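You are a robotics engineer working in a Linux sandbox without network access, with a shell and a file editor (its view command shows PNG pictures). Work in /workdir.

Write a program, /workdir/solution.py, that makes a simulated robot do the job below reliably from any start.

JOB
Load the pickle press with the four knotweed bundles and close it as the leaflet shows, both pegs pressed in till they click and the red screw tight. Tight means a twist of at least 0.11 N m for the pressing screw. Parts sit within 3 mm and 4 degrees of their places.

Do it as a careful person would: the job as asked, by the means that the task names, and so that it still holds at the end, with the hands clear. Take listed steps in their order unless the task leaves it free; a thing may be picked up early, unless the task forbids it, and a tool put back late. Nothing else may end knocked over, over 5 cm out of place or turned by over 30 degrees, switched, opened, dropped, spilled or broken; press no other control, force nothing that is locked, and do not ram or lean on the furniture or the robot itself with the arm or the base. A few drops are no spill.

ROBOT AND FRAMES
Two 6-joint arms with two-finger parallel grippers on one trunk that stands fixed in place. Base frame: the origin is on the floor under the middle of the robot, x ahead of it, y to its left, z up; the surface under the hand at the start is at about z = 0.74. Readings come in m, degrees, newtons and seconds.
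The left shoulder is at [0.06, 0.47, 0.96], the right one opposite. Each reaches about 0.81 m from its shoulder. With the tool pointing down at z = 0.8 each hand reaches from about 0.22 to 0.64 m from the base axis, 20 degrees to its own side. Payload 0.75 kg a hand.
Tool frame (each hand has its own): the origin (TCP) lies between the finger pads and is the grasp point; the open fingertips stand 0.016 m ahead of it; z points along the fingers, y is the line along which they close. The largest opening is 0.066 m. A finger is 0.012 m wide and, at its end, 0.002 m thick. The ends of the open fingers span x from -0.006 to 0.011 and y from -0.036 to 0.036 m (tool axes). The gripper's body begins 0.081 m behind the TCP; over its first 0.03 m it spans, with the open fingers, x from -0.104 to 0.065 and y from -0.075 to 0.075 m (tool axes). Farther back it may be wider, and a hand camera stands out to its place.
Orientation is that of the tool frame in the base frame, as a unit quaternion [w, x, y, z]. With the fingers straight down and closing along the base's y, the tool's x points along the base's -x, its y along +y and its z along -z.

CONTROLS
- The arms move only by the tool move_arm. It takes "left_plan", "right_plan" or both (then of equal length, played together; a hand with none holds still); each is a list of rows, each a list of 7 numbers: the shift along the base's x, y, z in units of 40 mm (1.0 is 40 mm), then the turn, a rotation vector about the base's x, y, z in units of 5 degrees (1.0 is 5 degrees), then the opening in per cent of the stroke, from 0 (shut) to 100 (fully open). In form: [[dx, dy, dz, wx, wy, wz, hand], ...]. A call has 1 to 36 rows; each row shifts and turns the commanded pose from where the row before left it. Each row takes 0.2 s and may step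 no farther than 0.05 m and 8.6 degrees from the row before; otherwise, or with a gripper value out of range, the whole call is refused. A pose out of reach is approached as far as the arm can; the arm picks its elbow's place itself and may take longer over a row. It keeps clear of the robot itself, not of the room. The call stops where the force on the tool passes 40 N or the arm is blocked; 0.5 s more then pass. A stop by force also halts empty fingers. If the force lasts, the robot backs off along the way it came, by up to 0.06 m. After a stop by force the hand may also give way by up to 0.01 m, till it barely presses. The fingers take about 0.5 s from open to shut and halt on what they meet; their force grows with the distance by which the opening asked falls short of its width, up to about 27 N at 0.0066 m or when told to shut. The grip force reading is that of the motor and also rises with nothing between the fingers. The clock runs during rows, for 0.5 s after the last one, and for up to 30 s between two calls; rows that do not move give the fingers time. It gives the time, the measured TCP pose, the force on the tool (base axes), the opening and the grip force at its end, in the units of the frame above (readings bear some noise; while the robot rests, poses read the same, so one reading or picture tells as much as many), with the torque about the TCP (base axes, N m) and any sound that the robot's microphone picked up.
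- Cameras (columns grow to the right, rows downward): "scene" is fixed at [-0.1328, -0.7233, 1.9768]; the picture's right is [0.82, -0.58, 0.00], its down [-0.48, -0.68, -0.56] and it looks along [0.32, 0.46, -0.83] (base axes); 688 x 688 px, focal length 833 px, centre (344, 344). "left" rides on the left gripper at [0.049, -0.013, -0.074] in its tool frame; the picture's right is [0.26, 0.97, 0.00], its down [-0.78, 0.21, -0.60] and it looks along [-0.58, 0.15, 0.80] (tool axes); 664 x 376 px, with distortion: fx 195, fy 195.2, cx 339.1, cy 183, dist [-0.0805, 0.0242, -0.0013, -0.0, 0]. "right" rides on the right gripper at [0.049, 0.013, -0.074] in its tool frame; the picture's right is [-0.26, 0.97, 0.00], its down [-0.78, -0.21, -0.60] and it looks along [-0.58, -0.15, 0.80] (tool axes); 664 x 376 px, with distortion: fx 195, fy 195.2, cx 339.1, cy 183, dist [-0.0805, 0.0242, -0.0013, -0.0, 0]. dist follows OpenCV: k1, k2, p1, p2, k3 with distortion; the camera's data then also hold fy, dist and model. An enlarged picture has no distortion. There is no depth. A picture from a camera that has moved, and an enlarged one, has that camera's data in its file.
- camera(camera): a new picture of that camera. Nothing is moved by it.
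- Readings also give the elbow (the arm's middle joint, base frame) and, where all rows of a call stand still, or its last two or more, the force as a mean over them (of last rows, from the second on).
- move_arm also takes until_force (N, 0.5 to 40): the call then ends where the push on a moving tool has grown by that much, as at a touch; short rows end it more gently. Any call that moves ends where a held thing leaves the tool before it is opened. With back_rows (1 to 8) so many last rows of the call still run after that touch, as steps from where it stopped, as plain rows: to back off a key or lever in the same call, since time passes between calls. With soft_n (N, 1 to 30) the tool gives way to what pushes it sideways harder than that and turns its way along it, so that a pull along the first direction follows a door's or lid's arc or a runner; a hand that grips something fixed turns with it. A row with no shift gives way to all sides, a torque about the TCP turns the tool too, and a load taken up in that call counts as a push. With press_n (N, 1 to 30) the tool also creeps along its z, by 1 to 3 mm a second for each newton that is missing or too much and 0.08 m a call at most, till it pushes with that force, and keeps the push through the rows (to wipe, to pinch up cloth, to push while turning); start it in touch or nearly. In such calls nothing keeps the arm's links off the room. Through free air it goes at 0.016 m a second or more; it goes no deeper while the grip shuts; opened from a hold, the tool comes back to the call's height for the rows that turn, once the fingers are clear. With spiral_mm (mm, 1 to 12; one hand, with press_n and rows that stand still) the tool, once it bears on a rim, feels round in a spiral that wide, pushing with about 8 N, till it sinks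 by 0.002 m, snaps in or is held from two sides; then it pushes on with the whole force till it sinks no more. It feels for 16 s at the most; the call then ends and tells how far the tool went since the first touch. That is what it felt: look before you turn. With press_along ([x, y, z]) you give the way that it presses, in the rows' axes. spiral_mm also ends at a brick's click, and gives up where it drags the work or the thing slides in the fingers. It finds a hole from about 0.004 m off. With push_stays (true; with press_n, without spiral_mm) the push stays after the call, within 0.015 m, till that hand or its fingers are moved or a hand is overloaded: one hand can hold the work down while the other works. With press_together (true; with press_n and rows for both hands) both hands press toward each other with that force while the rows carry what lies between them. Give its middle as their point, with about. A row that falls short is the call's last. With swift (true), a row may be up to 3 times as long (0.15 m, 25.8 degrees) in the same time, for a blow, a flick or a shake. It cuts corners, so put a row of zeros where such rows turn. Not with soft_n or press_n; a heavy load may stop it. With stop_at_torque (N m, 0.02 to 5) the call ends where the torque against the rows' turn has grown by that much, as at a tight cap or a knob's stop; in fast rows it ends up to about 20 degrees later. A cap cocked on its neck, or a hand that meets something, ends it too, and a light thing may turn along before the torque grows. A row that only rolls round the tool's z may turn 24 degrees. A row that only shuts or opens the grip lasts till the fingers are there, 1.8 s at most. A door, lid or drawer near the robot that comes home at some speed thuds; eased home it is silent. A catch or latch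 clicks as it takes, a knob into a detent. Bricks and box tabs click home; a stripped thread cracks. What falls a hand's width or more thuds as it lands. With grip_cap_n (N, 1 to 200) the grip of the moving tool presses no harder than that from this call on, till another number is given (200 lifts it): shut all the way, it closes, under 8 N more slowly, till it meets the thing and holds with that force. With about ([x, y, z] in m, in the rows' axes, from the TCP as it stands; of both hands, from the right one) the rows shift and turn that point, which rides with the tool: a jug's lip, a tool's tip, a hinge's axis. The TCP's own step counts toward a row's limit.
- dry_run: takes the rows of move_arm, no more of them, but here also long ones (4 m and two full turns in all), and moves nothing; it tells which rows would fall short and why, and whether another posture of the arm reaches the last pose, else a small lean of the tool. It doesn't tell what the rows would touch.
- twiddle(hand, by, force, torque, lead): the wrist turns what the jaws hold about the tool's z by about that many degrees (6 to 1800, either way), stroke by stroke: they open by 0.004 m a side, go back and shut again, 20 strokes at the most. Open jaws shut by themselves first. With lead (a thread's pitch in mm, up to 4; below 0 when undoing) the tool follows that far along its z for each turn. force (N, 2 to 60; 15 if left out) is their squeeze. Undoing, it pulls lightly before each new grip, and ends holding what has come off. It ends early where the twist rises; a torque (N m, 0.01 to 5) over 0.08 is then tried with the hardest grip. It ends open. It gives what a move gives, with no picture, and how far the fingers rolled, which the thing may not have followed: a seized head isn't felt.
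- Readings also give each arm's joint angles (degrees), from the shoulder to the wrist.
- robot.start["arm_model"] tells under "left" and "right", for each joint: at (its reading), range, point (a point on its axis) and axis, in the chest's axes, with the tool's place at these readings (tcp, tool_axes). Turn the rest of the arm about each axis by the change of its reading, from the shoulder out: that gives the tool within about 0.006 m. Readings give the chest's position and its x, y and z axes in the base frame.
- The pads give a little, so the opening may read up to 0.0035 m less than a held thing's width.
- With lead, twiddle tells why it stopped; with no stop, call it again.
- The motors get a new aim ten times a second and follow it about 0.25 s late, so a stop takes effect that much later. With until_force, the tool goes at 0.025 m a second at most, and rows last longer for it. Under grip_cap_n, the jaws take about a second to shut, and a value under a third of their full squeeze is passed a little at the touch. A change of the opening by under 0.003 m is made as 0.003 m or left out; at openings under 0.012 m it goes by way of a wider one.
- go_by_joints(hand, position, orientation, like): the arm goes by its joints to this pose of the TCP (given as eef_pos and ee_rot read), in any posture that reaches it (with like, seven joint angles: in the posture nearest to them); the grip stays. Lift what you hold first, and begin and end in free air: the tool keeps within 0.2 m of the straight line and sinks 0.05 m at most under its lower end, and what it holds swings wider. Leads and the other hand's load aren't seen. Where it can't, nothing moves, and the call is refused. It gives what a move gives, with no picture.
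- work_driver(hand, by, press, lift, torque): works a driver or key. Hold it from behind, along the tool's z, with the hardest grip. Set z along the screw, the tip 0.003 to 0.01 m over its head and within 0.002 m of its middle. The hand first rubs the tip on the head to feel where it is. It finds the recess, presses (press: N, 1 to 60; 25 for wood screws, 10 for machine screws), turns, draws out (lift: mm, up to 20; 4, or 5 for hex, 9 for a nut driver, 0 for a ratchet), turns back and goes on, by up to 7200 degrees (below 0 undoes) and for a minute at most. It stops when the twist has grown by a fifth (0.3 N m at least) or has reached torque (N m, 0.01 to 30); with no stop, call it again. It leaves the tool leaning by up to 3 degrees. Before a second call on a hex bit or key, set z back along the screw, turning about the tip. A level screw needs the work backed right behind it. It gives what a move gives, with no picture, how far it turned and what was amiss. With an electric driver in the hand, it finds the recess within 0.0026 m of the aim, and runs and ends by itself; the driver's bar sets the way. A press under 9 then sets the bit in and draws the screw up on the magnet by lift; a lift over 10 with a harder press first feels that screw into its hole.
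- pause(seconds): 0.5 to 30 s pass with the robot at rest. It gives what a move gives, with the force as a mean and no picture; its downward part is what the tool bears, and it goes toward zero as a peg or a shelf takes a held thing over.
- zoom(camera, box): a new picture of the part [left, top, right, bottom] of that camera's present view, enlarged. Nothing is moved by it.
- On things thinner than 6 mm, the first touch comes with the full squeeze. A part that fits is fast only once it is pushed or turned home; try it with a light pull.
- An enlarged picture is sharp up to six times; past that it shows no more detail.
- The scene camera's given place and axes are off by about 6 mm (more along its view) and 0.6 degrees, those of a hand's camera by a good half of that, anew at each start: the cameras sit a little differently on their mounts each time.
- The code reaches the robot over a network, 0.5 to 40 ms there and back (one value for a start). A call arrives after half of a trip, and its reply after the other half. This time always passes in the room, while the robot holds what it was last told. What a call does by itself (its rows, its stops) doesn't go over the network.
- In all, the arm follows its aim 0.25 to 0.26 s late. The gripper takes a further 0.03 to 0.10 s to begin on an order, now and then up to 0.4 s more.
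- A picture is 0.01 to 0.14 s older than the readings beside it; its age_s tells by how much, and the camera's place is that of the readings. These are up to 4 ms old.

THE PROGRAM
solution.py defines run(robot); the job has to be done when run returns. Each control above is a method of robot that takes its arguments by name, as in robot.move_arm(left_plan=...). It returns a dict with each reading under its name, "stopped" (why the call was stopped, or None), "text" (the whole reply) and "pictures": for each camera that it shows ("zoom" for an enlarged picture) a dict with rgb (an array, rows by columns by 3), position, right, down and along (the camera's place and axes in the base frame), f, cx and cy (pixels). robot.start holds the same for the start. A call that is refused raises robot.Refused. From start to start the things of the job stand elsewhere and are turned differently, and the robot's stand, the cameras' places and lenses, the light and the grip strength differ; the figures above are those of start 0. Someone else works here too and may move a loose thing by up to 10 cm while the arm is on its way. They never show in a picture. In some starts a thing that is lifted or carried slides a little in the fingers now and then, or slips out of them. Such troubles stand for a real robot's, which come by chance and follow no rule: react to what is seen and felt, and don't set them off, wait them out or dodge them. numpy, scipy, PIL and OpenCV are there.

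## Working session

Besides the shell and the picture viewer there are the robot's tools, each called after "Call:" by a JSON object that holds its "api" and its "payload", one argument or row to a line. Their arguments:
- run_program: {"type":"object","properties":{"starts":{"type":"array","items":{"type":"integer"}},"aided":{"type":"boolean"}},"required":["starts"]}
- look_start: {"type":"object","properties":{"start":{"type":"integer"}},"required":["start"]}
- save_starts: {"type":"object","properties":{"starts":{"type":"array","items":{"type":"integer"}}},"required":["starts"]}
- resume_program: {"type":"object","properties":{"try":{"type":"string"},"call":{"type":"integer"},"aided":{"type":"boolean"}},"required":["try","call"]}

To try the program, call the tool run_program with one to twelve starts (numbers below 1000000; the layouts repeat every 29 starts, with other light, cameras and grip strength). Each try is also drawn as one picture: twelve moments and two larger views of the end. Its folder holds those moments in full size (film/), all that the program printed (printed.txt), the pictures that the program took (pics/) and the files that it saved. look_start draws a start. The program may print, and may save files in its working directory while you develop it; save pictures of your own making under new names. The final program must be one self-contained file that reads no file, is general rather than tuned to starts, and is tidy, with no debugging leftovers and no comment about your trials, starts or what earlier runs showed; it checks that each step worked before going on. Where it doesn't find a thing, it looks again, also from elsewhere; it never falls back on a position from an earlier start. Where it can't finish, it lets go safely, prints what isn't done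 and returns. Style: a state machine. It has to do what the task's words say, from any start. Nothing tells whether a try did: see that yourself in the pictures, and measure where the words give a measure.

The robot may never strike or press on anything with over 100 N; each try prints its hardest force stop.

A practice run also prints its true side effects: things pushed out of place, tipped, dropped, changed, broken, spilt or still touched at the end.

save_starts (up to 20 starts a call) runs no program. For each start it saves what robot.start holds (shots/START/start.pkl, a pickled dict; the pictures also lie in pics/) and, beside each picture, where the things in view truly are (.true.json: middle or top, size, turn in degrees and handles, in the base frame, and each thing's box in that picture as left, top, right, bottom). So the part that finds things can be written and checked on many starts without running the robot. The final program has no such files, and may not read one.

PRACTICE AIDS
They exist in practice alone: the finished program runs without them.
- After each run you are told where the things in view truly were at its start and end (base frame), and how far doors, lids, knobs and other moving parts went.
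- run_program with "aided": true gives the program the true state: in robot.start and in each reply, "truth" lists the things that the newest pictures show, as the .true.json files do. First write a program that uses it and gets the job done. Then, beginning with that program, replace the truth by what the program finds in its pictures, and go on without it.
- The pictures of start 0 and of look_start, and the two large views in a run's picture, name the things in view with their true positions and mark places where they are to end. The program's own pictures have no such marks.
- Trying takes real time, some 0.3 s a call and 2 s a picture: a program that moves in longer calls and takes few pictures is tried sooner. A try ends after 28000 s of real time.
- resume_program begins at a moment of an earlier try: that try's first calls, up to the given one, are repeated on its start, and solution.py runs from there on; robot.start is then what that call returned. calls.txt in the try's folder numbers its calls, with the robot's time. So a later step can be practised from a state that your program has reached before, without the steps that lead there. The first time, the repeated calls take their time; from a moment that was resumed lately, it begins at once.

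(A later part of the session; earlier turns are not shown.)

```bash
cd /workdir; sed -n 1,200p src/f_eyes.py; cat dev/hook.py
```

```text
# ---------------------------------------------------------------- finding things

WORK_AREA = np.array([[0.16, -0.68], [0.9, 0.72]])
LEAST_MARKED = {TUB: 0.6, GRID: 0.7, PLATE: 0.45, LID: 0.6, BUNDLE: 0.45}


class Eyes:
    """Takes pictures of things and keeps the map up to date."""

    def __init__(self, cameras, things):
        self.cameras, self.things = cameras, things
        self.map = Map(cameras, things)
        self.let_downs = []  # shapes and places at which a hand's camera found none of them

    def station(self):
        """The frame on the table midway between the boards, with its y towards the bundle board."""
        left, right = (next(thing.pose[:3, 3] for thing in self.things if thing.shape is shape) for shape in BOARDS)
        return pose(align(Y, (left - right) * [1, 1, 0]), np.r_[(left + right)[:2] / 2, TABLE])

    def fixtures(self):
        """The shapes and poses of the robot's body and, once the boards are found, of the next table's things."""
        placed = all(thing.known for thing in self.things if thing.shape in BOARDS)
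        return [(ROBOT_BODY, np.eye(4))] + ([(NEXT_TABLE, self.station())] if placed else [])

    def strike_out(self, thing):
        """Take a thing off the map, and be wary of whatever looks like it there."""
        self.let_downs.append((thing.shape, thing.pose[:2, 3]))
        self.map.forget(thing)

    def support(self, points):
        """Height of the table or board under each point."""
        heights = np.full(len(points), TABLE)
        for board in self.things:
            if board.shape in BOARDS and board.known:
                over = (abs(apply(inverse(board.pose), points)[:, :2]) < board.shape.boxes[0, 1, :2]).all(1)
                heights[over] = BOARD_TOP
        return heights

    def resting(self, shape, at, level=True):
        """The pose of a thing that lies about there, and the covariance of that guess."""
        heights = np.array([TABLE])
        if shape not in (*BOARDS, LEAFLET):
            heights = self.support(apply(at, grown(shape.points, 3 * MM)))
        at = moved(at, UP * (heights.mean() + shape.rest[2, 3] - at[2, 3]))
        lean = 8 if shape.radius < 0.06 else 2.5
        if level and np.ptp(heights) == 0:
            return at, spread((60, 60, 0.6), (0.4, 0.4, 30)) + spread(0, (0, 0, 7 * (shape is SCREW)), at)
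        return at, spread((60, 60, 5), (lean, lean, 30))

    def _clear(self, camera, view, thing, strict=False):
        """Mark in a view what may stand in front of a thing or be taken for it; if strict, also what is half clear."""
        camera.mask(view, held=thing is not None and thing.carrier is camera)
        others = [other for other in self.things if other.known and other is not thing
                  and other.shape not in BOARDS and other.carrier is not camera]
        view.blockers = [(other.pose, other.shape.boxes if strict else other.shape.opaque) for other in others]
        view.blockers += [(at, shape.boxes) for shape, at in self._robot_parts(camera)]
        view.twins = [other.pose[:3, 3] for other in others if thing is not None and other.shape is thing.shape]
        return view

    def _robot_parts(self, camera):
        """The shapes and poses of the parts of the robot that may come between a camera and the table."""
        hands = [hand for hand in self.cameras if isinstance(hand, Hand) and hand is not camera]
        return [(ROBOT_BODY, np.eye(4))] + [part for hand in hands for part in hand.obstacles(hand.pose)]

    def picture(self, camera, thing, poses, margin):
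        """A close view that shows a thing at any of some poses and a margin (m) round it, or None."""
        points = apply(np.array(poses), thing.shape.bounds).reshape(-1, 1, 3)
        box = camera.box_around((points + margin * np.array([X, -X, Y, -Y])).reshape(-1, 3))
        if box is None:
            return None
        view = camera.view(box)
        distance = norm(poses[0][:3, 3] - view.camera[:3, 3])
        return self._clear(camera, view.coarser(distance / thing.shape.grain), thing)

    @staticmethod
    def seek(view, shape, poses, span, axes=(X, Y)):
        """The pose that suits a view best, among some poses shifted by up to span along two axes."""
        distance = norm(poses[0][:3, 3] - view.camera[:3, 3])
        step = max(span / 12, 2 * distance / view.focal)
        return Sweep(view, shape.guises[0], step, distance).peaks(poses, axes, span)[0][1]

    def scatter(self, view, shape, expected, prior):
        """A few poses that suit a view, out of many that are spread over a prior."""
        ray = unit(expected[:3, 3] - view.camera[:3, 3])
        twists = np.random.default_rng(0).multivariate_normal(np.zeros(6), 2 * prior, (3, 16))
        twists[..., :3] = (twists[..., :3] @ ray)[..., None] * ray
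        axes = align(UP, ray).T[:2]
        span = np.clip(3 * np.sqrt(np.linalg.eigvalsh(axes @ prior[:3, :3] @ axes.T)[-1]), 8 * MM, 0.04)
        return [self.seek(view, shape, [nudged(expected, twist) for twist in group], span, axes) for group in twists]

    def measure(self, camera, thing, expected, prior, span, swing):
        """Fit a thing in a close picture, seeking it within span (m) and swing (degrees) on the level.

        Of two bundles that suit about equally well, the nearer is taken.
        """
        shape = thing.shape
        count = int(np.radians(swing) * shape.radius / max(span / 6, 2 * MM))
        poses = [turned(expected, UP, angle) for angle in np.linspace(-swing, swing, 2 * count + 3)[1:-1]]
        view = self.picture(camera, thing, poses, max(span + 2 * MM, 8 * MM + 0.15 * shape.radius))
        if view is None:
            return None
        reaches = (span, span / 2) if shape is BUNDLE and span > 0.025 else (span,)
        fits = [Fit.best(view, shape, expected, prior, (None, self.seek(view, shape, poses, far))) for far in reaches]
        return max(fits, key=lambda fit: fit.merit() - 0.01 * fit.surprise ** 2)

    @staticmethod
    def convincing(fit, shape):
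        return fit is not None and fit.merit() >= shape.fair - 0.23 and fit.shown >= 0.06 and fit.surprise < 6

    def _astray(self, view, thing, prior):
        """How far a thing may have slid or tipped unnoticed, and where a view suggests that it is then."""
        shape, at = thing.shape, thing.pose
        if isinstance(thing.carrier, Hand):
            tool, swivel = thing.carrier.pose, shape in (PLATE, LID)
            pinch, slide = tool @ shift(2.6, 0, 10), 4 + 0.1 * norm(thing.local[:3, 3]) / MM
            poses = [pinch @ spin(Y, pitch) @ inverse(pinch) @ at @ spin(UP, yaw)
                     for pitch in range(-18, 19, 6) for yaw in (range(-20, 21, 5) if swivel else [0])]
            groups = [poses, [at]] + [[raised(tipped, -14) for tipped in poses]] * (shape is BUNDLE)
            return (spread((slide, 0.6, slide), (1.5, 8, 1.5), tool) + spread(0, (0, 0, 8 * swivel), at),
                    [self.seek(view, shape, group, 9 * MM, tool[:3, ::2].T[:2]) for group in groups])
        if thing.carrier and shape is SCREW:
            poses = [turned(at, UP, yaw) for yaw in range(-90, 90, 6)]
            return spread(3, (3, 3, 40)), [self.seek(view, shape, poses, 8 * MM)]
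        doubt = spread((4, 4, 5), (4, 4, 4))
        return doubt, self.scatter(view, shape, at, prior + doubt)

    def observe(self, camera, thing, firm=False):
        """Look for a thing where the map has it, or unless firm, near there. Corrects the map; tells if it is there."""
        shape = thing.shape
        for _ in range(2):
            prior, rows = self.map.doubt(camera, thing)
            ray = unit((thing.pose - camera.pose @ camera.mount)[:3, 3])
            flatten = np.column_stack([np.eye(2), ray[:2] / max(-ray[2], 0.4)])
            span = np.clip(3 * np.sqrt(np.linalg.eigvalsh(flatten @ prior[:3, :3] @ flatten.T)[-1]), 4 * MM, 0.05)
            swing = np.clip(3 * np.degrees(np.sqrt(prior[5, 5])), 1, 25)
            expected = thing.pose
            fit = self.measure(camera, thing, expected, prior, span, swing)
            if fit is None:
                return False
            if gap(expected, thing.pose)[0] > 0.15 * MM:  # the picture has shown that the hand crept with its load
                prior, rows = self.map.doubt(camera, thing)
                fit = Fit.best(fit.view, shape, thing.pose, prior, (None, fit.pose))
            if fit.match < shape.fair and thing.carrier is not camera:
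                guesses = self.scatter(fit.view, shape, thing.pose, prior)
                fit = max(fit, Fit.best(fit.view, shape, thing.pose, prior, guesses), key=Fit.merit)
            if (fit.match < shape.fair or fit.surprise > 3.5) and not firm:
                doubt, guesses = self._astray(fit.view, thing, prior)
                other = Fit.best(fit.view, shape, thing.pose, prior + doubt, [fit.pose, *guesses])
                gain = other.merit() - fit.merit() + 0.1 * (fit.surprise > 3.5)
                seated = isinstance(thing.carrier, Thing) and shape in (GRID, PLATE)
                if gain > 0.4 * (1 - shape.fair) + 0.03 + 0.07 * seated and other.match > shape.fair - 0.1:
                    self.map.loosen(thing, doubt)
                    fit, prior = other, prior + doubt
            if not self.convincing(fit, shape):
                return False
            self.map.absorb(fit, prior, rows)
            if span < 0.4 * shape.radius:
                break
        return True

    def pinpoint(self, hand, thing, point):
        """Bring a hand's camera into step with the part of a thing round a point. Tells whether that is there."""
        box = hand.box_around(point + block(24, 24, 12))
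        if box is None:
            return False
        view = hand.view(box)
        ray = point - view.camera[:3, 3]
        view = self._clear(hand, view.coarser(norm(ray) / (0.17 * MM)), thing)
        self.map.loosen(hand, spread((1.2, 1.2, 0.2), 0, pose(align(UP, ray))))
        prior, rows = self.map.doubt(hand, thing)
        fit = Fit(view, thing.shape, thing.pose, prior)
        if fit.match > 0.6:
            self.map.absorb(fit, prior, rows)
        return fit.match > 0.6

    def _sketch(self, hand, thing=None):
        """An empty view from a hand, with what would be in its way."""
        blank = np.zeros((*hand.size[::-1] // 2, 3), np.uint8)
        view = View(blank, hand.lens["f"] / 2.1, hand.size / 4, hand.pose @ hand.mount)
        return self._clear(hand, view, thing, strict=True)

    def shares(self, hand, tools, thing, at, blockers=()):
        """How much of a thing's outline at a pose a hand would see from each of some tool poses."""
        view, shares = self._sketch(hand, thing), []
        view.blockers += [(place, shape.opaque) for shape, place in blockers]
        for tool in tools:
            view.camera = tool @ hand.mount
            shown, whole = (len(view.outline(thing.shape, at, 3, whole)[0]) for whole in (False, True))
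            shares.append(min(shown / max(whole, 1), 0.92))
        return np.array(shares)

    def chances(self, hand, tools, spots):
        """How likely a hand is to notice a small thing at each of some spots, from each of some tool poses."""
        view = self._sketch(hand)
        view.hidden = cv2.dilate(view.hidden, np.ones((15, 15), np.uint8))
        view.blockers = [(thing.pose, thing.shape.boxes) for thing in self.things
                         if thing.known and thing.shape in (TUB, LIDDED_TUB, LEAFLET)]
        chances = np.zeros((len(tools), len(spots)))
"""development logging: wraps robot and some methods; exec'd in the solution's namespace"""
import os, time, pickle, builtins
np.set_printoptions(precision=2,suppress=True,linewidth=170)
class Dev:
    truth={}; keys=set(); n=0; calls=0; clock=0; log=None; keep=True; t0=time.time()
def say(*a):
    if Dev.log is None: Dev.log=open('dev.txt','w')
    builtins.print('[%d %.0f]'%(Dev.calls,Dev.clock),*a,file=Dev.log,flush=True)
KIND={'pickle press tub':TUB,'drain grid':GRID,'pressing plate':PLATE,'pickle press lid':LID,'knotweed bundle':BUNDLE,'locking peg':PEG,'pressing screw':SCREW,'knotweed bundle board':BUNDLE_BOARD,'pickle press board':PRESS_BOARD,'pickle press leaflet':LEAFLET}
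def truth_pose(t):
    sh=KIND[t['name']]; R=spin(UP,t['yaw'])
    if t['tilt']>45 and sh is not BUNDLE: R=R@spin(X,t['tilt'])
    T=moved(R,np.array(t['centre']))
    if sh is BUNDLE or (sh is PEG and t['tilt']>45): return T
    if sh is PEG: return T@shift(z=8)
    if sh is SCREW: return T@shift(z=15.5)
    return T@shift(z=-t['size'][2]*500)
def versus(shape,at):
    shape=TUB if shape is LIDDED_TUB else shape
    c=[truth_pose(t) for t in Dev.truth.get(shape,[])]
    if not c: return ''
    T=min(c,key=lambda T:norm(T[:3,3]-at[:3,3])); p=at@shift(z=-8) if shape is PEG and T[2,2]>.99 and at[2,2]<.5 else at
    return 'err %s yaw %.1f'%(((p[:3,3]-T[:3,3])*1000).round(1),(yaw_of(at)-yaw_of(T)+90)%180-90)
class Spy:
    def __init__(s,r): s.r=r; s.start=r.start; s.Refused=r.Refused; s.take(r.start)
    def take(s,r):
        Dev.clock=r.get('clock',Dev.clock); new={}
        for t in r.get('truth') or []:
            if t['name'] in KIND: new.setdefault(KIND[t['name']],[]).append(t)
        for k,v in new.items():
            old=[o for o in Dev.truth.get(k,[]) if all(norm(np.subtract(o['centre'],t['centre']))>.015 for t in v)]
            Dev.truth[k]=(v+old)[:{BUNDLE:4,PEG:2}.get(k,1)]
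        if r.get('stopped'): say('STOP',r['stopped'])
        if 'out of reach' in r.get('text',''): say('REACH',[l for l in r['text'].split('\n') if 'out of reach' in l][0][-150:])
        for k in r:
            if k not in Dev.keys and not any(x in k for x in ('times','allow','mean force','stopped in')): Dev.keys.add(k); Dev.calls and say('KEY',k,str(r[k])[:200])
        for l in r.get('text','').split('\n'):
            if any(x in l.lower() for x in ('sound','click','thud','crack','micro','hear')): say('SOUND',l[:200])
        return r
    def __getattr__(s,n):
        def f(**k):
            r=getattr(s.r,n)(**k); Dev.calls+=1; return s.take(r)
        return f
def snap(view,items,tag):
    im=view.rgb[...,::-1].copy()
    im[(view.hidden>0)&((np.add.outer(np.arange(im.shape[0]),np.arange(im.shape[1]))%12)==0)]=(160,60,0)
    for sh,T,col in items:
        P,n,hole=view.outline(sh,T,4)
        for x,y in np.round(view.pixels(P)).astype(int): im[y:y+2,x:x+1]=col
    os.makedirs('v',exist_ok=True); cv2.imwrite('v/%04d_%s.jpg'%(Dev.calls,tag.replace(' ','_')),im,[1,88])
def wrap_method(cls,name,after):
    old=getattr(cls,name)
    def new(self,*a,**k):
        r=old(self,*a,**k); after(self,r,*a,**k); return r
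    setattr(cls,name,new)
def _m(self,fit,camera,thing,expected,prior,span,swing,*a,**k):
    Dev.lastfit,Dev.lastexp,Dev.lastprior=fit,expected,prior
    if fit is None: return say(' measure',camera.name,thing.name,'not in view')
    say(' measure %s %s span %.0f/%.0f match %.2f mk %.2f shown %.2f surp %.1f'%(camera.name,thing.name,span*1000,swing,fit.match,fit.marked,fit.shown,fit.surprise),(fit.twist*np.r_[[1000]*3,[57.3]*3]).round(1),versus(thing.shape,fit.pose))
    if Dev.keep and not thing.known: snap(fit.view,[(thing.shape,expected,(0,200,255)),(thing.shape,fit.pose,(0,0,255))],camera.name+'_'+thing.name)
wrap_method(Eyes,'measure',_m)
def dump(name,v,shape,**k):
    os.makedirs('o',exist_ok=True)
    pickle.dump(dict(png=cv2.imencode('.png',v.rgb)[1],hidden=np.packbits(v.hidden),focal=v.focal,centre=v.centre,camera=v.camera,blockers=v.blockers,shape=[n for n,x in _SH.items() if x is shape][0],exp=Dev.lastexp,prior=Dev.lastprior,truth=Dev.truth.get(TUB if shape is LIDDED_TUB else shape),**k),open('o/%04d_%s.pkl'%(Dev.calls,name.replace(' ','_')),'wb'))
def _cf(s,r,cam,t,at):
    say('examine',t.name,'%.2f'%r[0],at[:3,3].round(3))
    if Dev.lastfit is not None and Dev.lastfit.match>.5: dump('c_%s_%s'%(cam.name,t.name),Dev.lastfit.view,t.shape,found=Dev.lastfit.pose,result=r[0])
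wrap_method(Eyes,'examine',_cf)
wrap_method(Eyes,'adopt',lambda s,r,c,t,*a: say('FOUND',c.name,t.name,t.pose[:3,3].round(3),versus(t.shape,t.pose)))
_cands=Eyes.candidates; Eyes.candidates=lambda s,*a: _cands(*a)
wrap_method(Eyes,'candidates',lambda s,r,*a: say('cands',np.array([x[0] for x in r[:8]]),'t %.0f'%(time.time()-Dev.t0)))
wrap_method(Hand,'calibrate',lambda s,r: say('calib',s.name,r,s.mount[:3,3]*1000))
_SH={n:v for n,v in list(globals().items()) if isinstance(v,Shape)}
def checkpoint(obj,tag):
    class P(pickle.Pickler):
        def persistent_id(s,o):
            if isinstance(o,Spy): return 'robot'
            if isinstance(o,Shape): return [n for n,v in _SH.items() if v is o][0]
    with open('ck_%s_%d.pkl'%(tag,Dev.calls),'wb') as f: P(f).dump((obj,Dev.calls,Dev.truth))
def restore(robot,path):
    class U(pickle.Unpickler):
        def persistent_load(s,p): return robot if p=='robot' else _SH[p]
    obj,Dev.calls,Dev.truth=U(open(path,'rb')).load(); obj[0].eyes.__dict__.setdefault('let_downs',[]); return obj
def rel(tub,t):
    T=inverse(tub.pose)@t.pose
    return '%s yaw %.1f tilt %.1f'%((T[:3,3]*1000).round(1),(yaw_of(T)+90)%180-90,angle_between(T[:3,2],UP))
def _tw(a,b): return (twist_to(a,b)*np.r_[[1000]*3,[57.3]*3]).round(1)
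wrap_method(Arm,'grip',lambda s,r,o: say('grip',s.side,'%.1f -> %.1f'%(o*1000,r*1000),s.reply[s.side+'_grasp_force']))
wrap_method(Worker,'line',lambda s,r,h,t: say('line',h.name,h.pose[:3,3].round(4)*1000,'lag',(h.arm.lag()*1000).round(1),'F',h.arm.reply[h.name+'_ft_force'],'w %.1f'%(h.arm.width*1000)))
wrap_method(Worker,'settle',lambda s,r,h,*a,**k: say('settle',h.name,'lag',(h.arm.lag()*1000).round(1),'trim',h.arm.trim.round(1)))
wrap_method(Worker,'travel',lambda s,r,h,t: say('travel',h.name,t[:3,3].round(3),'q',h.arm.posture.round(),'bias',_tw(np.eye(4),h.local)))
wrap_method(Worker,'take',lambda s,r,p,t,*a: say('TOOK',t.name,p.hand.name,'yaw lean roll',*ylr(p.grasp,t.shape),'cost %.1f'%p.cost))
wrap_method(Worker,'see_load',lambda s,r,c,h: say('inhand',c.name,r,_tw(inverse(h.grasp.tool),h.load.local)))
def photo(w,name,at,r=.12,tag='photo'):
    cam=w.scene if name=='scene' else [h for h in w.hands if h.name==name][0]
    b=cam.box_around(at+block(1000*r,1000*r,500*r))
    if b is not None: snap(cam.view(b),[],tag)
def all_things():
    return [Thing(n,s) for n,s in [('leaflet',LEAFLET),('bboard',BUNDLE_BOARD),('pboard',PRESS_BOARD),('tub',TUB),('lid',LID),('grid',GRID),('plate',PLATE),('screw',SCREW)]+[('bundle%d'%i,BUNDLE) for i in range(4)]+[('peg%d'%i,PEG) for i in range(2)]]

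_absorb=Map.absorb
def _ab(s,fit,*a): Dev.absorbed=fit; _absorb(s,fit,*a)
Map.absorb=_ab
def _pp(self,r,h,t,p):
    f=Dev.absorbed
    if not r: return say(' pinpoint',h.name,'failed')
    say(' pinpoint %s match %.2f surp %.1f'%(h.name,f.match,f.surprise),(f.twist*np.r_[[1000]*3,[57.3]*3]).round(1))
    if Dev.keep: snap(f.view,[(t.shape,f.pose,(0,0,255))],h.name+'_pin')
wrap_method(Eyes,'pinpoint',_pp)

def _obs(self,r,cam,t,**k):
    if Dev.lastfit is None: return
    f=Dev.absorbed if r else Dev.lastfit
    if f is not Dev.lastfit: say('  refit %s match %.2f surp %.1f'%(t.name,f.match,f.surprise),(f.twist*np.r_[[1000]*3,[57.3]*3]).round(1),versus(t.shape,f.pose))
    if not r: say('  UNSEEN',cam.name,t.name)
    if Dev.keep: snap(f.view,[(t.shape,Dev.lastexp,(0,200,255)),(t.shape,f.pose,(0,0,255))],cam.name+'_'+t.name+('' if r else '_BAD'))
    if not r or f is not Dev.lastfit or f.match<t.shape.fair-.05:
        dump(cam.name+'_'+t.name,f.view,t.shape,tool=t.carrier.pose if isinstance(t.carrier,Hand) else None)
wrap_method(Eyes,'observe',_obs)
def true_rel(job,t):
    """truth of the nearest such thing in the true tub's frame"""
    if not Dev.truth.get(TUB) or not Dev.truth.get(t.shape): return ''
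    tub=truth_pose(Dev.truth[TUB][0]); tub=tub if tub[:3,0]@job.tub.pose[:3,0]>0 else tub@spin(UP,180)
    me=job.in_tub(t); c=min(Dev.truth[t.shape],key=lambda x:norm((inverse(tub)@truth_pose(x))[:3,3]-me[:3,3])); T=inverse(tub)@truth_pose(c)
    return 'TRUE %s yaw %.0f tilt %s'%((T[:3,3]*1000).round(1),(yaw_of(T)+90)%180-90,c['tilt'])
wrap_method(PressJob,'sight',lambda s,r,h,*a: say('SIGHT',h.load.name,rel(s.tub,h.load),true_rel(s,h.load)))
wrap_method(PressJob,'post_watcher',lambda s,r,h,t: say('WATCHER',r and r.name))
wrap_method(PressJob,'efforts',lambda s,r,sites: say('EFFORTS',r[0].round(1),r.min().round(1),sites[r.argmin()][:2,3].round(3),yaw_of(sites[r.argmin()]).round(),'now',sites[0][:2,3].round(3),yaw_of(sites[0]).round(),len(r)))
wrap_method(PressJob,'stand_in_hole',lambda s,r,t,*a: say('STANDS',r,t.name,rel(s.tub,t),true_rel(s,t)))
wrap_method(PressJob,'push_till_click',lambda s,r,*a: say('CLICK',r))
wrap_method(Arm,'push',lambda s,r,at,f: say('push',f[-1].round(),'F',s.reply[s.side+'_ft_force'],'off',((s.tool[:3,3]-at[:3,3])*1000).round(1),'z %.1f'%(s.tool[2,3]*1000)))
wrap_method(Arm,'twist',lambda s,r,*a: say('TWIST',r,s.posture.round(),'M',s.reply[s.side+'_moment'],'F',s.reply[s.side+'_ft_force']))
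wrap_method(Arm,'feel',lambda s,r,*a: say('FEEL',s.trouble))
wrap_method(Worker,'lower',lambda s,r,*a,**k: say('lowered %.1f'%r))
wrap_method(PressJob,'lay',lambda s,r,h,w,g: say('LAID',(g[:3,3]*1000).round(1),'grasp',(h.grasp.tool[:3,3]*1000).round(1)))
wrap_method(Planner,'direct',lambda s,r,*a: say('direct %.1f'%r.cost))
wrap_method(Planner,'relay',lambda s,r,*a: say('relay %.1f'%r.cost))
wrap_method(PressJob,'sits',lambda s,r,t,*a: say('REVIEW',r,t.name,rel(s.tub,t),true_rel(s,t)))
def all_true(job):
    if not Dev.truth.get(TUB) or not job.tub.known: return ''
    tub=truth_pose(Dev.truth[TUB][0]); tub=tub if tub[:3,0]@job.tub.pose[:3,0]>0 else tub@spin(UP,180); out=[]
    for sh,n in ((GRID,'G'),(BUNDLE,'B'),(PLATE,'P'),(LID,'L'),(PEG,'p'),(SCREW,'S')):
        for c in Dev.truth.get(sh,[]):
            T=inverse(tub)@truth_pose(c); p=T[:3,3]*1000
            if abs(p[0])<110 and abs(p[1])<55: out.append('%s(%.1f %.1f %.0f y%.0f t%s)'%(n,*p,(yaw_of(T)+90)%180-90,c['tilt']))
    return ' '.join(out)
wrap_method(PressJob,'sits',lambda s,r,t,*a: say('ALL',all_true(s)))
import builtins,traceback
def print(*a): say('PRINT',*a); builtins.print('[%d]'%Dev.calls,*a) if Dev.loud or a[0].startswith(('Not done','The press')) else None
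Dev.loud=False; Dev.lastfit=None
def _logged(job,state,f):
    def g():
        say('STATE',state.name,'t %.0f cpu %.0f'%(time.time()-Dev.t0,time.process_time()))
        hs=job.handlers; job.handlers=None; checkpoint((job,state),state.name); job.handlers=hs
        if state is Dev.until: raise SystemExit
        return f()
    return g
Dev.until=None; PressJob.PATIENCE=9
def dev_run(robot,until=None,ck=None):
    robot=Spy(robot); Dev.until=until; first=State.SURVEY
    job=PressJob(robot) if ck is None else None
    if ck: job,first=restore(robot,ck); job.handlers={k:getattr(job,v) for k,v in _HANDLERS.items()}
    job.handlers={k:_logged(job,k,f) for k,f in job.handlers.items()}
    if ck and first is not State.SURVEY: job.handlers[State.SURVEY]=lambda: first
    try: job.run()
    except SystemExit: pass
    except Exception: say('CRASH',traceback.format_exc()); builtins.print(traceback.format_exc()[-600:])
    say('FINAL',all_true(job))
    say('END t %.0f cpu %.0f'%(time.time()-Dev.t0,time.process_time()))
_HANDLERS=dict(zip(State,'survey place_tub fit_grid fit_bundle fit_plate fit_lid fit_peg fit_screw tighten clear'.split()))
wrap_method(Eyes,'rummage',lambda s,r,c,t,*a: say('RUMMAGE',t.name,t.known and (t.pose[:3,3].round(3),angle_between(t.pose[:3,:3]@t.shape.rest[2,:3],UP).round(),versus(t.shape,t.pose))))
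wrap_method(Planner,'handiest',lambda s,r,*a: say('handiest %.1f'%r.cost,r.hand.name,*ylr(r.grasp,a[0].shape),r.grasp.askew,r.grasp.width))
wrap_method(PressJob,'move_aside',lambda s,r,t,site: say('ASIDE',t.name,t.pose[:2,3].round(3),'site',site[:2,3].round(3)))
wrap_method(PressJob,'place_tub',lambda s,r: say('SITE',s.tub.pose[:2,3].round(3),yaw_of(s.tub.pose).round()))

def ylr(g,shape):
    R=DOWN[:3,:3].T@shape.rest[:3,:3]@g.tool[:3,:3]
    y,r,l=Rotation.from_matrix(R).as_euler('ZXY',degrees=True); return round(-y),round(l),round(r)
```

```bash
cd /workdir; cat src/d_arm.py; cat dev/fn.sh
```

```text
# ---------------------------------------------------------------- arms

class Setback(Exception):
    """A step did not go as planned."""


class Slide(Setback):
    """A held thing has moved in the fingers, so that its way has to be planned anew."""


class Arm:
    """One arm. Postures are (waist, upper arm's rise, elbow bend, forearm roll, wrist pitch, wrist roll) in degrees.

    All poses here are in terms of the arm's readings. Its joints are soft and stick, so each is aimed past its
    goal by what it sags and by the band of its friction, on the side towards which it moves.
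    """

    UPPER_ARM, FOREARM, HAND = 0.3059, 0.300, 0.1997
    OPEN = 0.066
    LOWEST = np.array([-170, 14, 22, -165, 14, -170])
    HIGHEST = np.array([170, 170, 158, 165, 120, 170])
    BANDS = np.array([0.15, 0.65, 0.35, 0.15, 0.2, 0.2])
    LEAST_TRAVEL = np.array([0.35, 0.5, 0.5, 0.5, 0.5, 0.5])
    STIFFNESS = np.radians([103, 270, 225, 43, 115, 10])  # N m for each degree that a joint trails its aim
    WEIGHTS = np.array([6.5, 2.5, 2.5])  # N, as if borne at the elbow, the wrist and the TCP

    def __init__(self, robot, side):
        self.robot, self.side = robot, side
        self.shoulder = np.add(robot.start["chest position"], robot.start["arm_model"][side]["point"][1])
        self.trim, self.heard, self.partner = np.zeros(6), "", None
        self.note(robot.start)
        self.opening, self.trouble = self.width, None
        self.resync()

    def postures(self, poses):
        """Postures for tool poses; not a number where a pose is out of reach."""
        across, along = poses[..., :3, 0], poses[..., :3, 2]
        wrist = poses[..., :3, 3] - self.HAND * along - self.shoulder
        reach, upper, fore = norm(wrist), self.UPPER_ARM, self.FOREARM
        with np.errstate(invalid="ignore"):
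            rise = np.arcsin(wrist[..., 2] / reach)
            up = rise + np.arccos((reach ** 2 + upper ** 2 - fore ** 2) / (2 * reach * upper))
            down = rise - np.arccos((reach ** 2 + fore ** 2 - upper ** 2) / (2 * reach * fore))
        waist = np.arctan2(wrist[..., 1], wrist[..., 0])
        ahead, left, above = self._forearm_axes(waist, down)
        roll = np.arctan2((along * left).sum(-1), -(along * above).sum(-1))
        pitch = np.arccos(np.clip((along * ahead).sum(-1), -1, 1))
        hinge = np.cos(roll)[..., None] * left + np.sin(roll)[..., None] * above
        twist = np.arctan2((across * hinge).sum(-1), -(across * np.cross(along, hinge)).sum(-1))
        return np.degrees(np.stack([waist, up, up - down, roll, pitch, twist], -1))

    @staticmethod
    def _forearm_axes(waist, rise):
        ahead = np.stack([np.cos(rise) * np.cos(waist), np.cos(rise) * np.sin(waist), np.sin(rise)], -1)
        left = np.stack([-np.sin(waist), np.cos(waist), 0 * waist], -1)
        return ahead, left, np.cross(ahead, left)

    def joints(self, postures):
        """Places of the elbow and the wrist."""
        waist, up, bend = np.moveaxis(np.radians(postures)[..., :3], -1, 0)
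        elbow = self.shoulder + self.UPPER_ARM * self._forearm_axes(waist, up)[0]
        return elbow, elbow + self.FOREARM * self._forearm_axes(waist, up - bend)[0]

    def poses(self, postures):
        waist, up, bend, roll, pitch, twist = np.moveaxis(np.radians(postures), -1, 0)
        ahead, left, above = self._forearm_axes(waist, up - bend)
        roll, pitch, twist = roll[..., None], pitch[..., None], twist[..., None]
        hinge = np.cos(roll) * left + np.sin(roll) * above
        along = np.cos(pitch) * ahead + np.sin(pitch) * np.cross(hinge, ahead)
        across = np.sin(twist) * hinge - np.cos(twist) * np.cross(along, hinge)
        out = np.zeros(np.shape(waist) + (4, 4))
        out[..., :3, :] = np.stack([across, np.cross(along, across), along,
                                    self.joints(postures)[1] + self.HAND * along], -1)
        out[..., 3, 3] = 1
        return out

    def slack(self, postures):
        """Degrees left to the nearest joint limit; negative where a posture is not to be had."""
        return np.nan_to_num(np.minimum(postures - self.LOWEST, self.HIGHEST - postures).min(-1), nan=-99)

    def note(self, reply):
        w, x, y, z = reply[self.side + "_ee_rot"]
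        self.tool = pose(Rotation.from_quat([x, y, z, w]).as_matrix(), reply[self.side + "_eef_pos"])
        self.posture = self.postures(self.tool)
        self.width = reply[self.side + "_width"]
        self.heard += str(reply.get("heard") or "")
        self.reply = reply

    def _aim_for(self, posture):
        nearby = posture + 0.1 * np.eye(7, 6)
        energy = self.WEIGHTS @ np.array([*self.joints(nearby), self.poses(nearby)[:, :3, 3]])[..., 2]
        sag = (energy[:6] - energy[6]) / np.radians(0.1) / self.STIFFNESS
        return posture + sag + self.trim + self.sides * self.BANDS

    def resync(self):
        """Ask for the pose in which the arm stands, since the robot may have another one in mind."""
        self.commanded, self.aim, self.goal, self.sides = self.tool, self.posture, self.posture, np.zeros(6)
        aim = self._aim_for(self.goal)
        asked = self.poses(aim)
        with suppress(self.robot.Refused):
            self.note(self.robot.go_by_joints(
                hand=self.side, position=asked[:3, 3].tolist(), like=self.reply[self.side + "_joint angles"],
                orientation=np.roll(Rotation.from_matrix(asked[:3, :3]).as_quat(), 1).tolist()))
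            self.commanded, self.aim = asked, aim

    def _row(self, target):
        """The row from the commanded pose to target, in the steps to which the robot rounds."""
        step = twist_to(self.commanded, target)
        metres, degrees = np.round(step[:3], 4), np.round(np.degrees(step[3:]), 1)
        self.commanded = nudged(self.commanded, np.r_[metres, np.radians(degrees)])
        return [*(metres / 0.04).tolist(), *(degrees / 5).tolist(),
                float(np.clip(100 * self.opening / self.OPEN, 0, 100))]

    def _play(self, rows, **guards):
        for first in range(0, len(rows), 36):
            try:
                self.note(self.robot.move_arm(**{self.side + "_plan": rows[first:first + 36]}, **guards))
            except self.robot.Refused as refusal:
                self.resync()
                raise Setback(f"a move of the {self.side} arm was refused: {refusal}") from refusal
            self.trouble = self.reply["stopped"] or ("out of reach" if "out of reach" in self.reply["text"] else None)
            if self.trouble and f"{self.partner.side} hand" in self.trouble:
                self.partner.note(self.reply)
                self.partner.resync()
            if self.trouble or "press_n" in guards:
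                self.resync()
            if self.trouble:
                return False
        return True

    def follow(self, path, pace=0.03, **guards):
        """Go through postures, at most pace metres a row. Tells whether it got through unstopped."""
        aims = [self.aim]
        for posture in path:
            self.sides = np.where(abs(posture - self.goal) > 0.03, np.sign(posture - self.goal), self.sides)
            self.goal = np.array(posture)
            aim = self._aim_for(self.goal)
            between = self.poses(np.linspace(aims[-1], aim, 9))
            distance, angle = 8 * np.max([gap(a, b) for a, b in zip(between, between[1:])], axis=0)
            count = int(max(distance / pace, angle / 6, abs(aim - aims[-1]).max() / 8)) + 1
            aims += list(np.linspace(aims[-1], aim, count + 1)[1:])
        self.aim = aims[-1]
        return self._play([self._row(target) for target in self.poses(np.array(aims[1:]))], **guards)

    def straight(self, start, target, step=0.015):
        """Postures along a straight line, slowing down towards its end."""
        distance, angle = gap(start, target)
        count = int(max(distance / step, angle / 4)) + 1
        shares = np.r_[np.arange(1, count), count - np.array([0.5, 0.2, 0.05, 0, 0])] / count
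        path = self.postures(np.array([blend(start, target, share) for share in shares]))
        if self.slack(path).min() < -5:
            raise Setback(f"the {self.side} arm cannot follow the way")
        return list(path)

    def line(self, target, **guards):
        return self.follow(self.straight(self.poses(self.goal), target), **guards)

    def stroke(self, start, target, **guards):
        """Go to start and from there straight to target, with every joint freed from where it stuck."""
        way = self.postures(start) - self.postures(target)
        wind_up = np.where(way < -0.05, -1, 1) * np.maximum(self.LEAST_TRAVEL - abs(way), 0)
        lead_in = self.straight(self.poses(self.goal), start)[:-5] + [self.postures(start) + wind_up] * 2
        return self.follow(lead_in + self.straight(start, target), **guards)

    def settle(self, start, target, within=0.7 * MM, tries=5):
        """Repeat a stroke through free air, trimming its aim till the readings agree with the target."""
        for attempt in range(tries):
            if not self.stroke(start, target):
                return False
            if norm(self.lag()) > 9 * MM:
                self.trouble = "something is in its way"
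                self.resync()
                return False
            if norm(self.lag() * [1, 1, 0.5]) < within and gap(self.tool, target)[1] < 1:
                break
            self.trim = np.clip(self.trim + (self.goal - self.posture) * (0.6 if attempt else 0.8), -1.2, 1.2)
        return True

    def push(self, at, forces):
        """Bear on what the tool touches at a pose with some forces (N) in turn."""
        posture = self.postures(at)
        levers = (self.poses(posture + 0.1 * np.eye(6))[:, :3, 3] - at[:3, 3]) / np.radians(0.1)
        return self.follow(np.repeat(posture + forces @ levers.T / self.STIFFNESS, 2, 0))

    def feel(self, way, force, radius):
        """Press along a way, feeling round in a spiral (radius in mm) for a place to sink in."""
        self._play([self._row(self.commanded)] * 2, press_n=force, spiral_mm=radius, press_along=way.tolist())

    def twist(self, axis, degrees, advance, torque):
        """Turn about and advance (m) along an axis, given as a pose, in one go. Tells whether the torque was met."""
        start = inverse(axis) @ self.commanded
        shares = np.linspace(0, 1, int(np.ceil(degrees / 5)) + 1)[1:]
        self._play([self._row(axis @ moved(spin(UP, share * degrees), share * advance * UP) @ start)
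                    for share in shares], stop_at_torque=torque)
        self.resync()
        if self.trouble and "torque" not in self.trouble:
            raise Setback(f"the {self.side} arm was held back: {self.trouble}")
        return bool(self.trouble)

    def snug(self, axis, advance, torque):
        """Turn on in small steps, resting after each. Tells whether the arm came to rest against the torque."""
        start = inverse(axis) @ self.commanded
        for degrees in np.arange(3, 29, 1.5):
            step = self._row(axis @ moved(spin(UP, degrees), advance * UP) @ start)
            if not self._play([step, self._row(self.commanded), self._row(self.commanded)]):
                raise Setback(f"the {self.side} arm was held back: {self.trouble}")
            if -axis[:3, 2] @ self.reply[self.side + "_moment"] > torque:
                return True
        return False

    def lag(self):
        """How far the tool is held back from the pose last asked for."""
        return self.poses(self.goal)[:3, 3] - self.tool[:3, 3]

    def grip(self, opening):
        self.opening = min(opening, self.OPEN)
        self._play([self._row(self.commanded)] * 2)
        return self.width
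rng () 
{ 
    awk -F'[][ ]' -v a=$2 -v b=$3 '$2>=a && $2<=b' runs/$1/dev.txt | grep -E "${4:-.}" | cut -c1-${5:-150}
}
```

```bash
cd /workdir; ls runs/087_start169/ck_*; n=$(grep -m1 'STATE PLATE' runs/087_start169/dev.txt | awk -F'[][ ]' '{print $2}'); . dev/fn.sh; rng 087_start169 $((n+20)) $((n+150)) 'STATE|SIGHT|line|lowered|PRINT|settle|direct|inhand|refit' 170 | head -90
```

```text
runs/087_start169/ck_BUNDLES_162.pkl
runs/087_start169/ck_BUNDLES_220.pkl
runs/087_start169/ck_BUNDLES_294.pkl
runs/087_start169/ck_BUNDLES_347.pkl
runs/087_start169/ck_BUNDLES_393.pkl
runs/087_start169/ck_GRID_89.pkl
runs/087_start169/ck_PLATE_404.pkl
runs/087_start169/ck_PLATE_465.pkl
runs/087_start169/ck_PLATE_488.pkl
runs/087_start169/ck_PLATE_519.pkl
runs/087_start169/ck_SURVEY_2.pkl
runs/087_start169/ck_TUB_32.pkl
runs/087_start169/ck_TUB_59.pkl
[425 600] settle right lag [0.8 0.4 1.4] trim [ 0.1  0.2  0.  -0.   0.   0.1]
[426 600] inhand right True [-0.2 -0.1  0.2  0.1  0.1  0.1]
[428 600]   refit plate match 0.88 surp 2.2 [-7.3  4.2  0.8  1.7  2.7  1.2] err [-3.2  5.4  6.6] yaw 0.3
[428 600] inhand left True [-0.1 -0.1  0.1 -0.   0.2  0.1]
[429 600]   refit tub match 0.94 surp 1.7 [ 0.4  5.4 -5.7  2.4  0.6 -1.1] err [-0.4  1.  -6.2] yaw -0.5
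[429 600] SIGHT plate [ 1.2  9.  89.6] yaw 2.4 tilt 2.4 TRUE [-4.2  6.9 78.5] yaw 2 tilt 4
[432 609] settle right lag [1.7 1.  2.6] trim [ 0.1  0.1 -0.3 -0.1  0.   0.3]
[433 609] inhand right True [-0.1 -0.2  0.2  0.2 -0.1  0.4]
[435 609]   refit plate match 0.87 surp 1.8 [ 1.5 -0.9  0.4 -2.2 -1.3  0.4] err [-0.5  3.3  6. ] yaw 0.9
[435 609] inhand left True [-1.8 -0.3 -0.5  2.1 -0.1 -1. ]
[436 609]   refit tub match 0.99 surp 2.7 [-2.3  8.  11.4  0.9 -0.   0. ] err [-2.4  7.7  6.5] yaw 0.4
[436 609] SIGHT plate [-6.5 -2.3 64.6] yaw -0.4 tilt 4.4 TRUE [-7.  -0.2 63.5] yaw -1 tilt 3
[440 621] settle right lag [-0.2 -0.9 -2.7] trim [-0.   0.1 -0.5  0.4  0.2 -0.3]
[441 621] inhand right True [-0.5 -0.   0.3  1.   0.   0.3]
[442 621]   refit tub match 0.97 surp 2.3 [ 0.7 -7.6 -9.2 -1.3  0.3 -0.1] err [-0.9 -1.  -3.1] yaw 0.4
[443 621]   refit plate match 0.83 surp 1.9 [-5.  -3.5 -1.2 -0.9 -3.6  0.7] err [-6.6  0.4  4.4] yaw 1.7
[443 621] inhand left True [ 4.8 -0.1 -2.   2.5 -2.6 -1.6]
[444 621] SIGHT plate [-1.7  5.7 80.9] yaw 0.3 tilt 3.5 TRUE [-1.   1.  78.5] yaw -1 tilt 2
[448 632] settle right lag [-0.2 -0.2  1.9] trim [-0.   0.3 -0.2  0.3 -0.1 -0.3]
[449 632] inhand right False [ 4.3  0.3 -1.7  2.6 -2.8 -1.7]
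[451 632]   refit plate match 0.86 surp 1.8 [ 4.1 -1.2 -2.8 -1.8  4.5 -1.5] err [-2.4 -2.2  0.9] yaw 0.0
[451 632] inhand left True [ 1.5 -0.2  0.5  3.   1.9  0.1]
[452 632] SIGHT plate [ 0.6 -3.8 73.6] yaw -1.4 tilt 4.7 TRUE [ 1.2 -5.  72.5] yaw -1 tilt 3
[455 641] settle right lag [ 0.5 -0.2  0.3] trim [ 0.2  0.1 -0.2  0.   0.   0. ]
[456 641] inhand right True [ 0.7  1.1 -0.3  1.3  0.2  0.6]
[458 641] inhand left True [0.6 0.9 0.  1.3 0.2 0.4]
[459 641] SIGHT plate [ 0.8 -0.4 76.1] yaw 0.6 tilt 1.9 TRUE [-1.  -0.  75.5] yaw 1 tilt 2
[460 644] line right [347.6  64.9 829.9] lag [ 1.9 -1.8  0.2] F [-1.0, -7.1, -0.3] w 26.6
[461 645] line right [347.7  66.5 828.4] lag [ 1.8 -3.4 -4.3] F [-1.1, -1.2, 4.0] w 26.6
[461 645] lowered 26.3
[462 647] line right [344.4  69.2 840.4] lag [ 3.3 -2.7  3. ] F [4.1, 9.8, -3.3] w 26.6
[462 647] PRINT Trying to put the plate on the bundles: the plate caught on the tub
[463 648] line right [341.1  70.  845.6] lag [ 3.3 -0.8  4.8] F [-0.1, -0.3, -4.3] w 26.6
[464 650] line right [338.1  70.7 864.9] lag [ 3.  -0.7  5.7] F [1.1, 3.8, -4.2] w 26.6
[465 652] STATE PLATE t 1267 cpu 167
[466 652] inhand right True [ 0.3  1.  -0.1  1.1 -0.1  0.4]
[466 652] direct 1.4
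[471 661] settle right lag [ 1.1 -1.7  0.7] trim [ 0.1  0.2 -0.1  0.1  0.1  0.1]
[472 661] inhand right True [ 0.6 -0.1 -0.3 -0.2 -0.2  0.3]
[474 661] inhand left True [ 0.6 -0.  -0.3 -0.2 -0.   0.3]
[475 661] SIGHT plate [ 2.   1.7 83.8] yaw -0.4 tilt 0.5 TRUE [ 1.9  2.1 84.5] yaw 0 tilt 0
[477 667] settle right lag [-0.3 -0.2  0.1] trim [ 0.2  0.2 -0.3 -0.3 -0.   0.3]
[478 667] inhand right True [ 0.6 -0.  -0.4 -0.3 -0.2  0.4]
[480 667] inhand left True [ 0.7 -0.  -0.7 -0.4 -0.4  0.4]
[481 667] SIGHT plate [-0.   0.1 77.7] yaw -0.2 tilt 0.6 TRUE [ 0.   0.  77.5] yaw 0 tilt 1
[482 670] line right [350.5  66.5 831.8] lag [ 0.1 -1.5 -2.3] F [-2.5, -5.3, 1.0] w 26.6
[483 671] line right [351.1  67.6 828. ] lag [-0.5 -2.6 -4.5] F [-1.7, -4.3, 3.8] w 26.6
[483 671] lowered 26.5
[484 673] line right [350.4  68.5 839.2] lag [ 0.7 -0.9  3.8] F [0.9, 2.6, -4.3] w 26.6
[484 673] PRINT Trying to put the plate on the bundles: the plate caught on the tub
[486 678] line right [349.1  69.7 844.8] lag [ 1.3 -1.2  4.4] F [1.3, 1.3, -3.8] w 26.6
[487 680] line right [346.9  70.7 864.6] lag [ 2.2 -1.   5.2] F [1.1, 3.5, -4.0] w 26.6
[488 682] STATE PLATE t 1303 cpu 170
[489 682] inhand right True [ 0.7 -0.1 -0.7 -0.6 -0.3  0.6]
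[489 682] direct 1.4
[494 693] settle right lag [-1.8  1.   1.3] trim [ 0.2  0.  -0.4  0.1  0.3 -0.1]
[495 693] inhand right True [-1.3 -0.1  0.5  0.1  0.8  0.2]
[497 693] inhand left True [-1.3 -0.1  0.5  0.1  0.6  0.2]
[498 693] SIGHT plate [-1.3 -2.9 84.9] yaw -0.2 tilt 0.3 TRUE [-1.9 -2.1 84.5] yaw 0 tilt 0
[501 700] settle right lag [-2.7 -1.9 -2.9] trim [ 0.1  0.1 -0.4  0.1  0.2 -0.2]
[502 700] inhand right True [-1.3 -0.2  0.6  0.1  0.8  0.3]
[504 700] inhand left True [-1.1 -0.2  0.6  0.1  0.8  0.2]
[505 700] SIGHT plate [ 2.  -2.6 79.9] yaw -0.2 tilt 0.1 TRUE [ 2.1 -1.9 79.5] yaw 0 tilt 0
[508 708] settle right lag [-0.5 -0.3 -0.1] trim [ 0.2  0.1 -0.4  0.   0.2 -0.1]
[509 708] inhand right True [-1.2 -0.3  0.6  0.   0.8  0.3]
[511 708] inhand left True [-1.2 -0.4  0.6 -0.   0.7  0.3]
[512 708] SIGHT plate [-0.  -0.8 77.3] yaw -0.0 tilt 0.0 TRUE [ 0.   0.  76.5] yaw 0 tilt 0
[513 710] line right [345.7  65.5 829.3] lag [ 3.2 -1.1  0.2] F [0.4, 2.6, 2.4] w 26.6
[514 712] line right [346.3  66.5 829.4] lag [ 2.6 -2.1 -5.9] F [-1.0, 0.1, 6.0] w 26.6
[514 712] lowered 27.9
[515 714] line right [344.   66.5 839.2] lag [2.3 0.  5.2] F [0.5, 2.8, -4.4] w 26.6
[515 714] PRINT Trying to put the plate on the bundles: the plate caught on the tub
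[517 719] line right [341.7  66.7 843.4] lag [ 2.3 -0.2  5.8] F [1.5, 2.7, -3.9] w 26.6
[518 720] line right [339.6  66.6 862.1] lag [2.1 0.1 6.3] F [0.6, 2.2, -4.3] w 26.6
[519 723] STATE PLATE t 1356 cpu 175
[519 723] direct inf
[519 723] direct inf
[519 723] PRINT Trying to put the plate on the bundles: there is no place to put the plate down
[519 723] STATE PLATE t 1356 cpu 175
[519 723] direct inf
[519 723] direct inf
[519 723] PRINT Trying to put the plate on the bundles: there is no place to put the plate down
[519 723] STATE PLATE t 1357 cpu 175
[519 723] direct inf
[519 723] direct inf
[519 723] PRINT Trying to put the plate on the bundles: there is no place to put the plate down
[519 723] STATE PLATE t 1357 cpu 175
[519 723] direct inf
[519 723] direct inf
[519 723] PRINT Trying to put the plate on the bundles: there is no place to put the plate down
```

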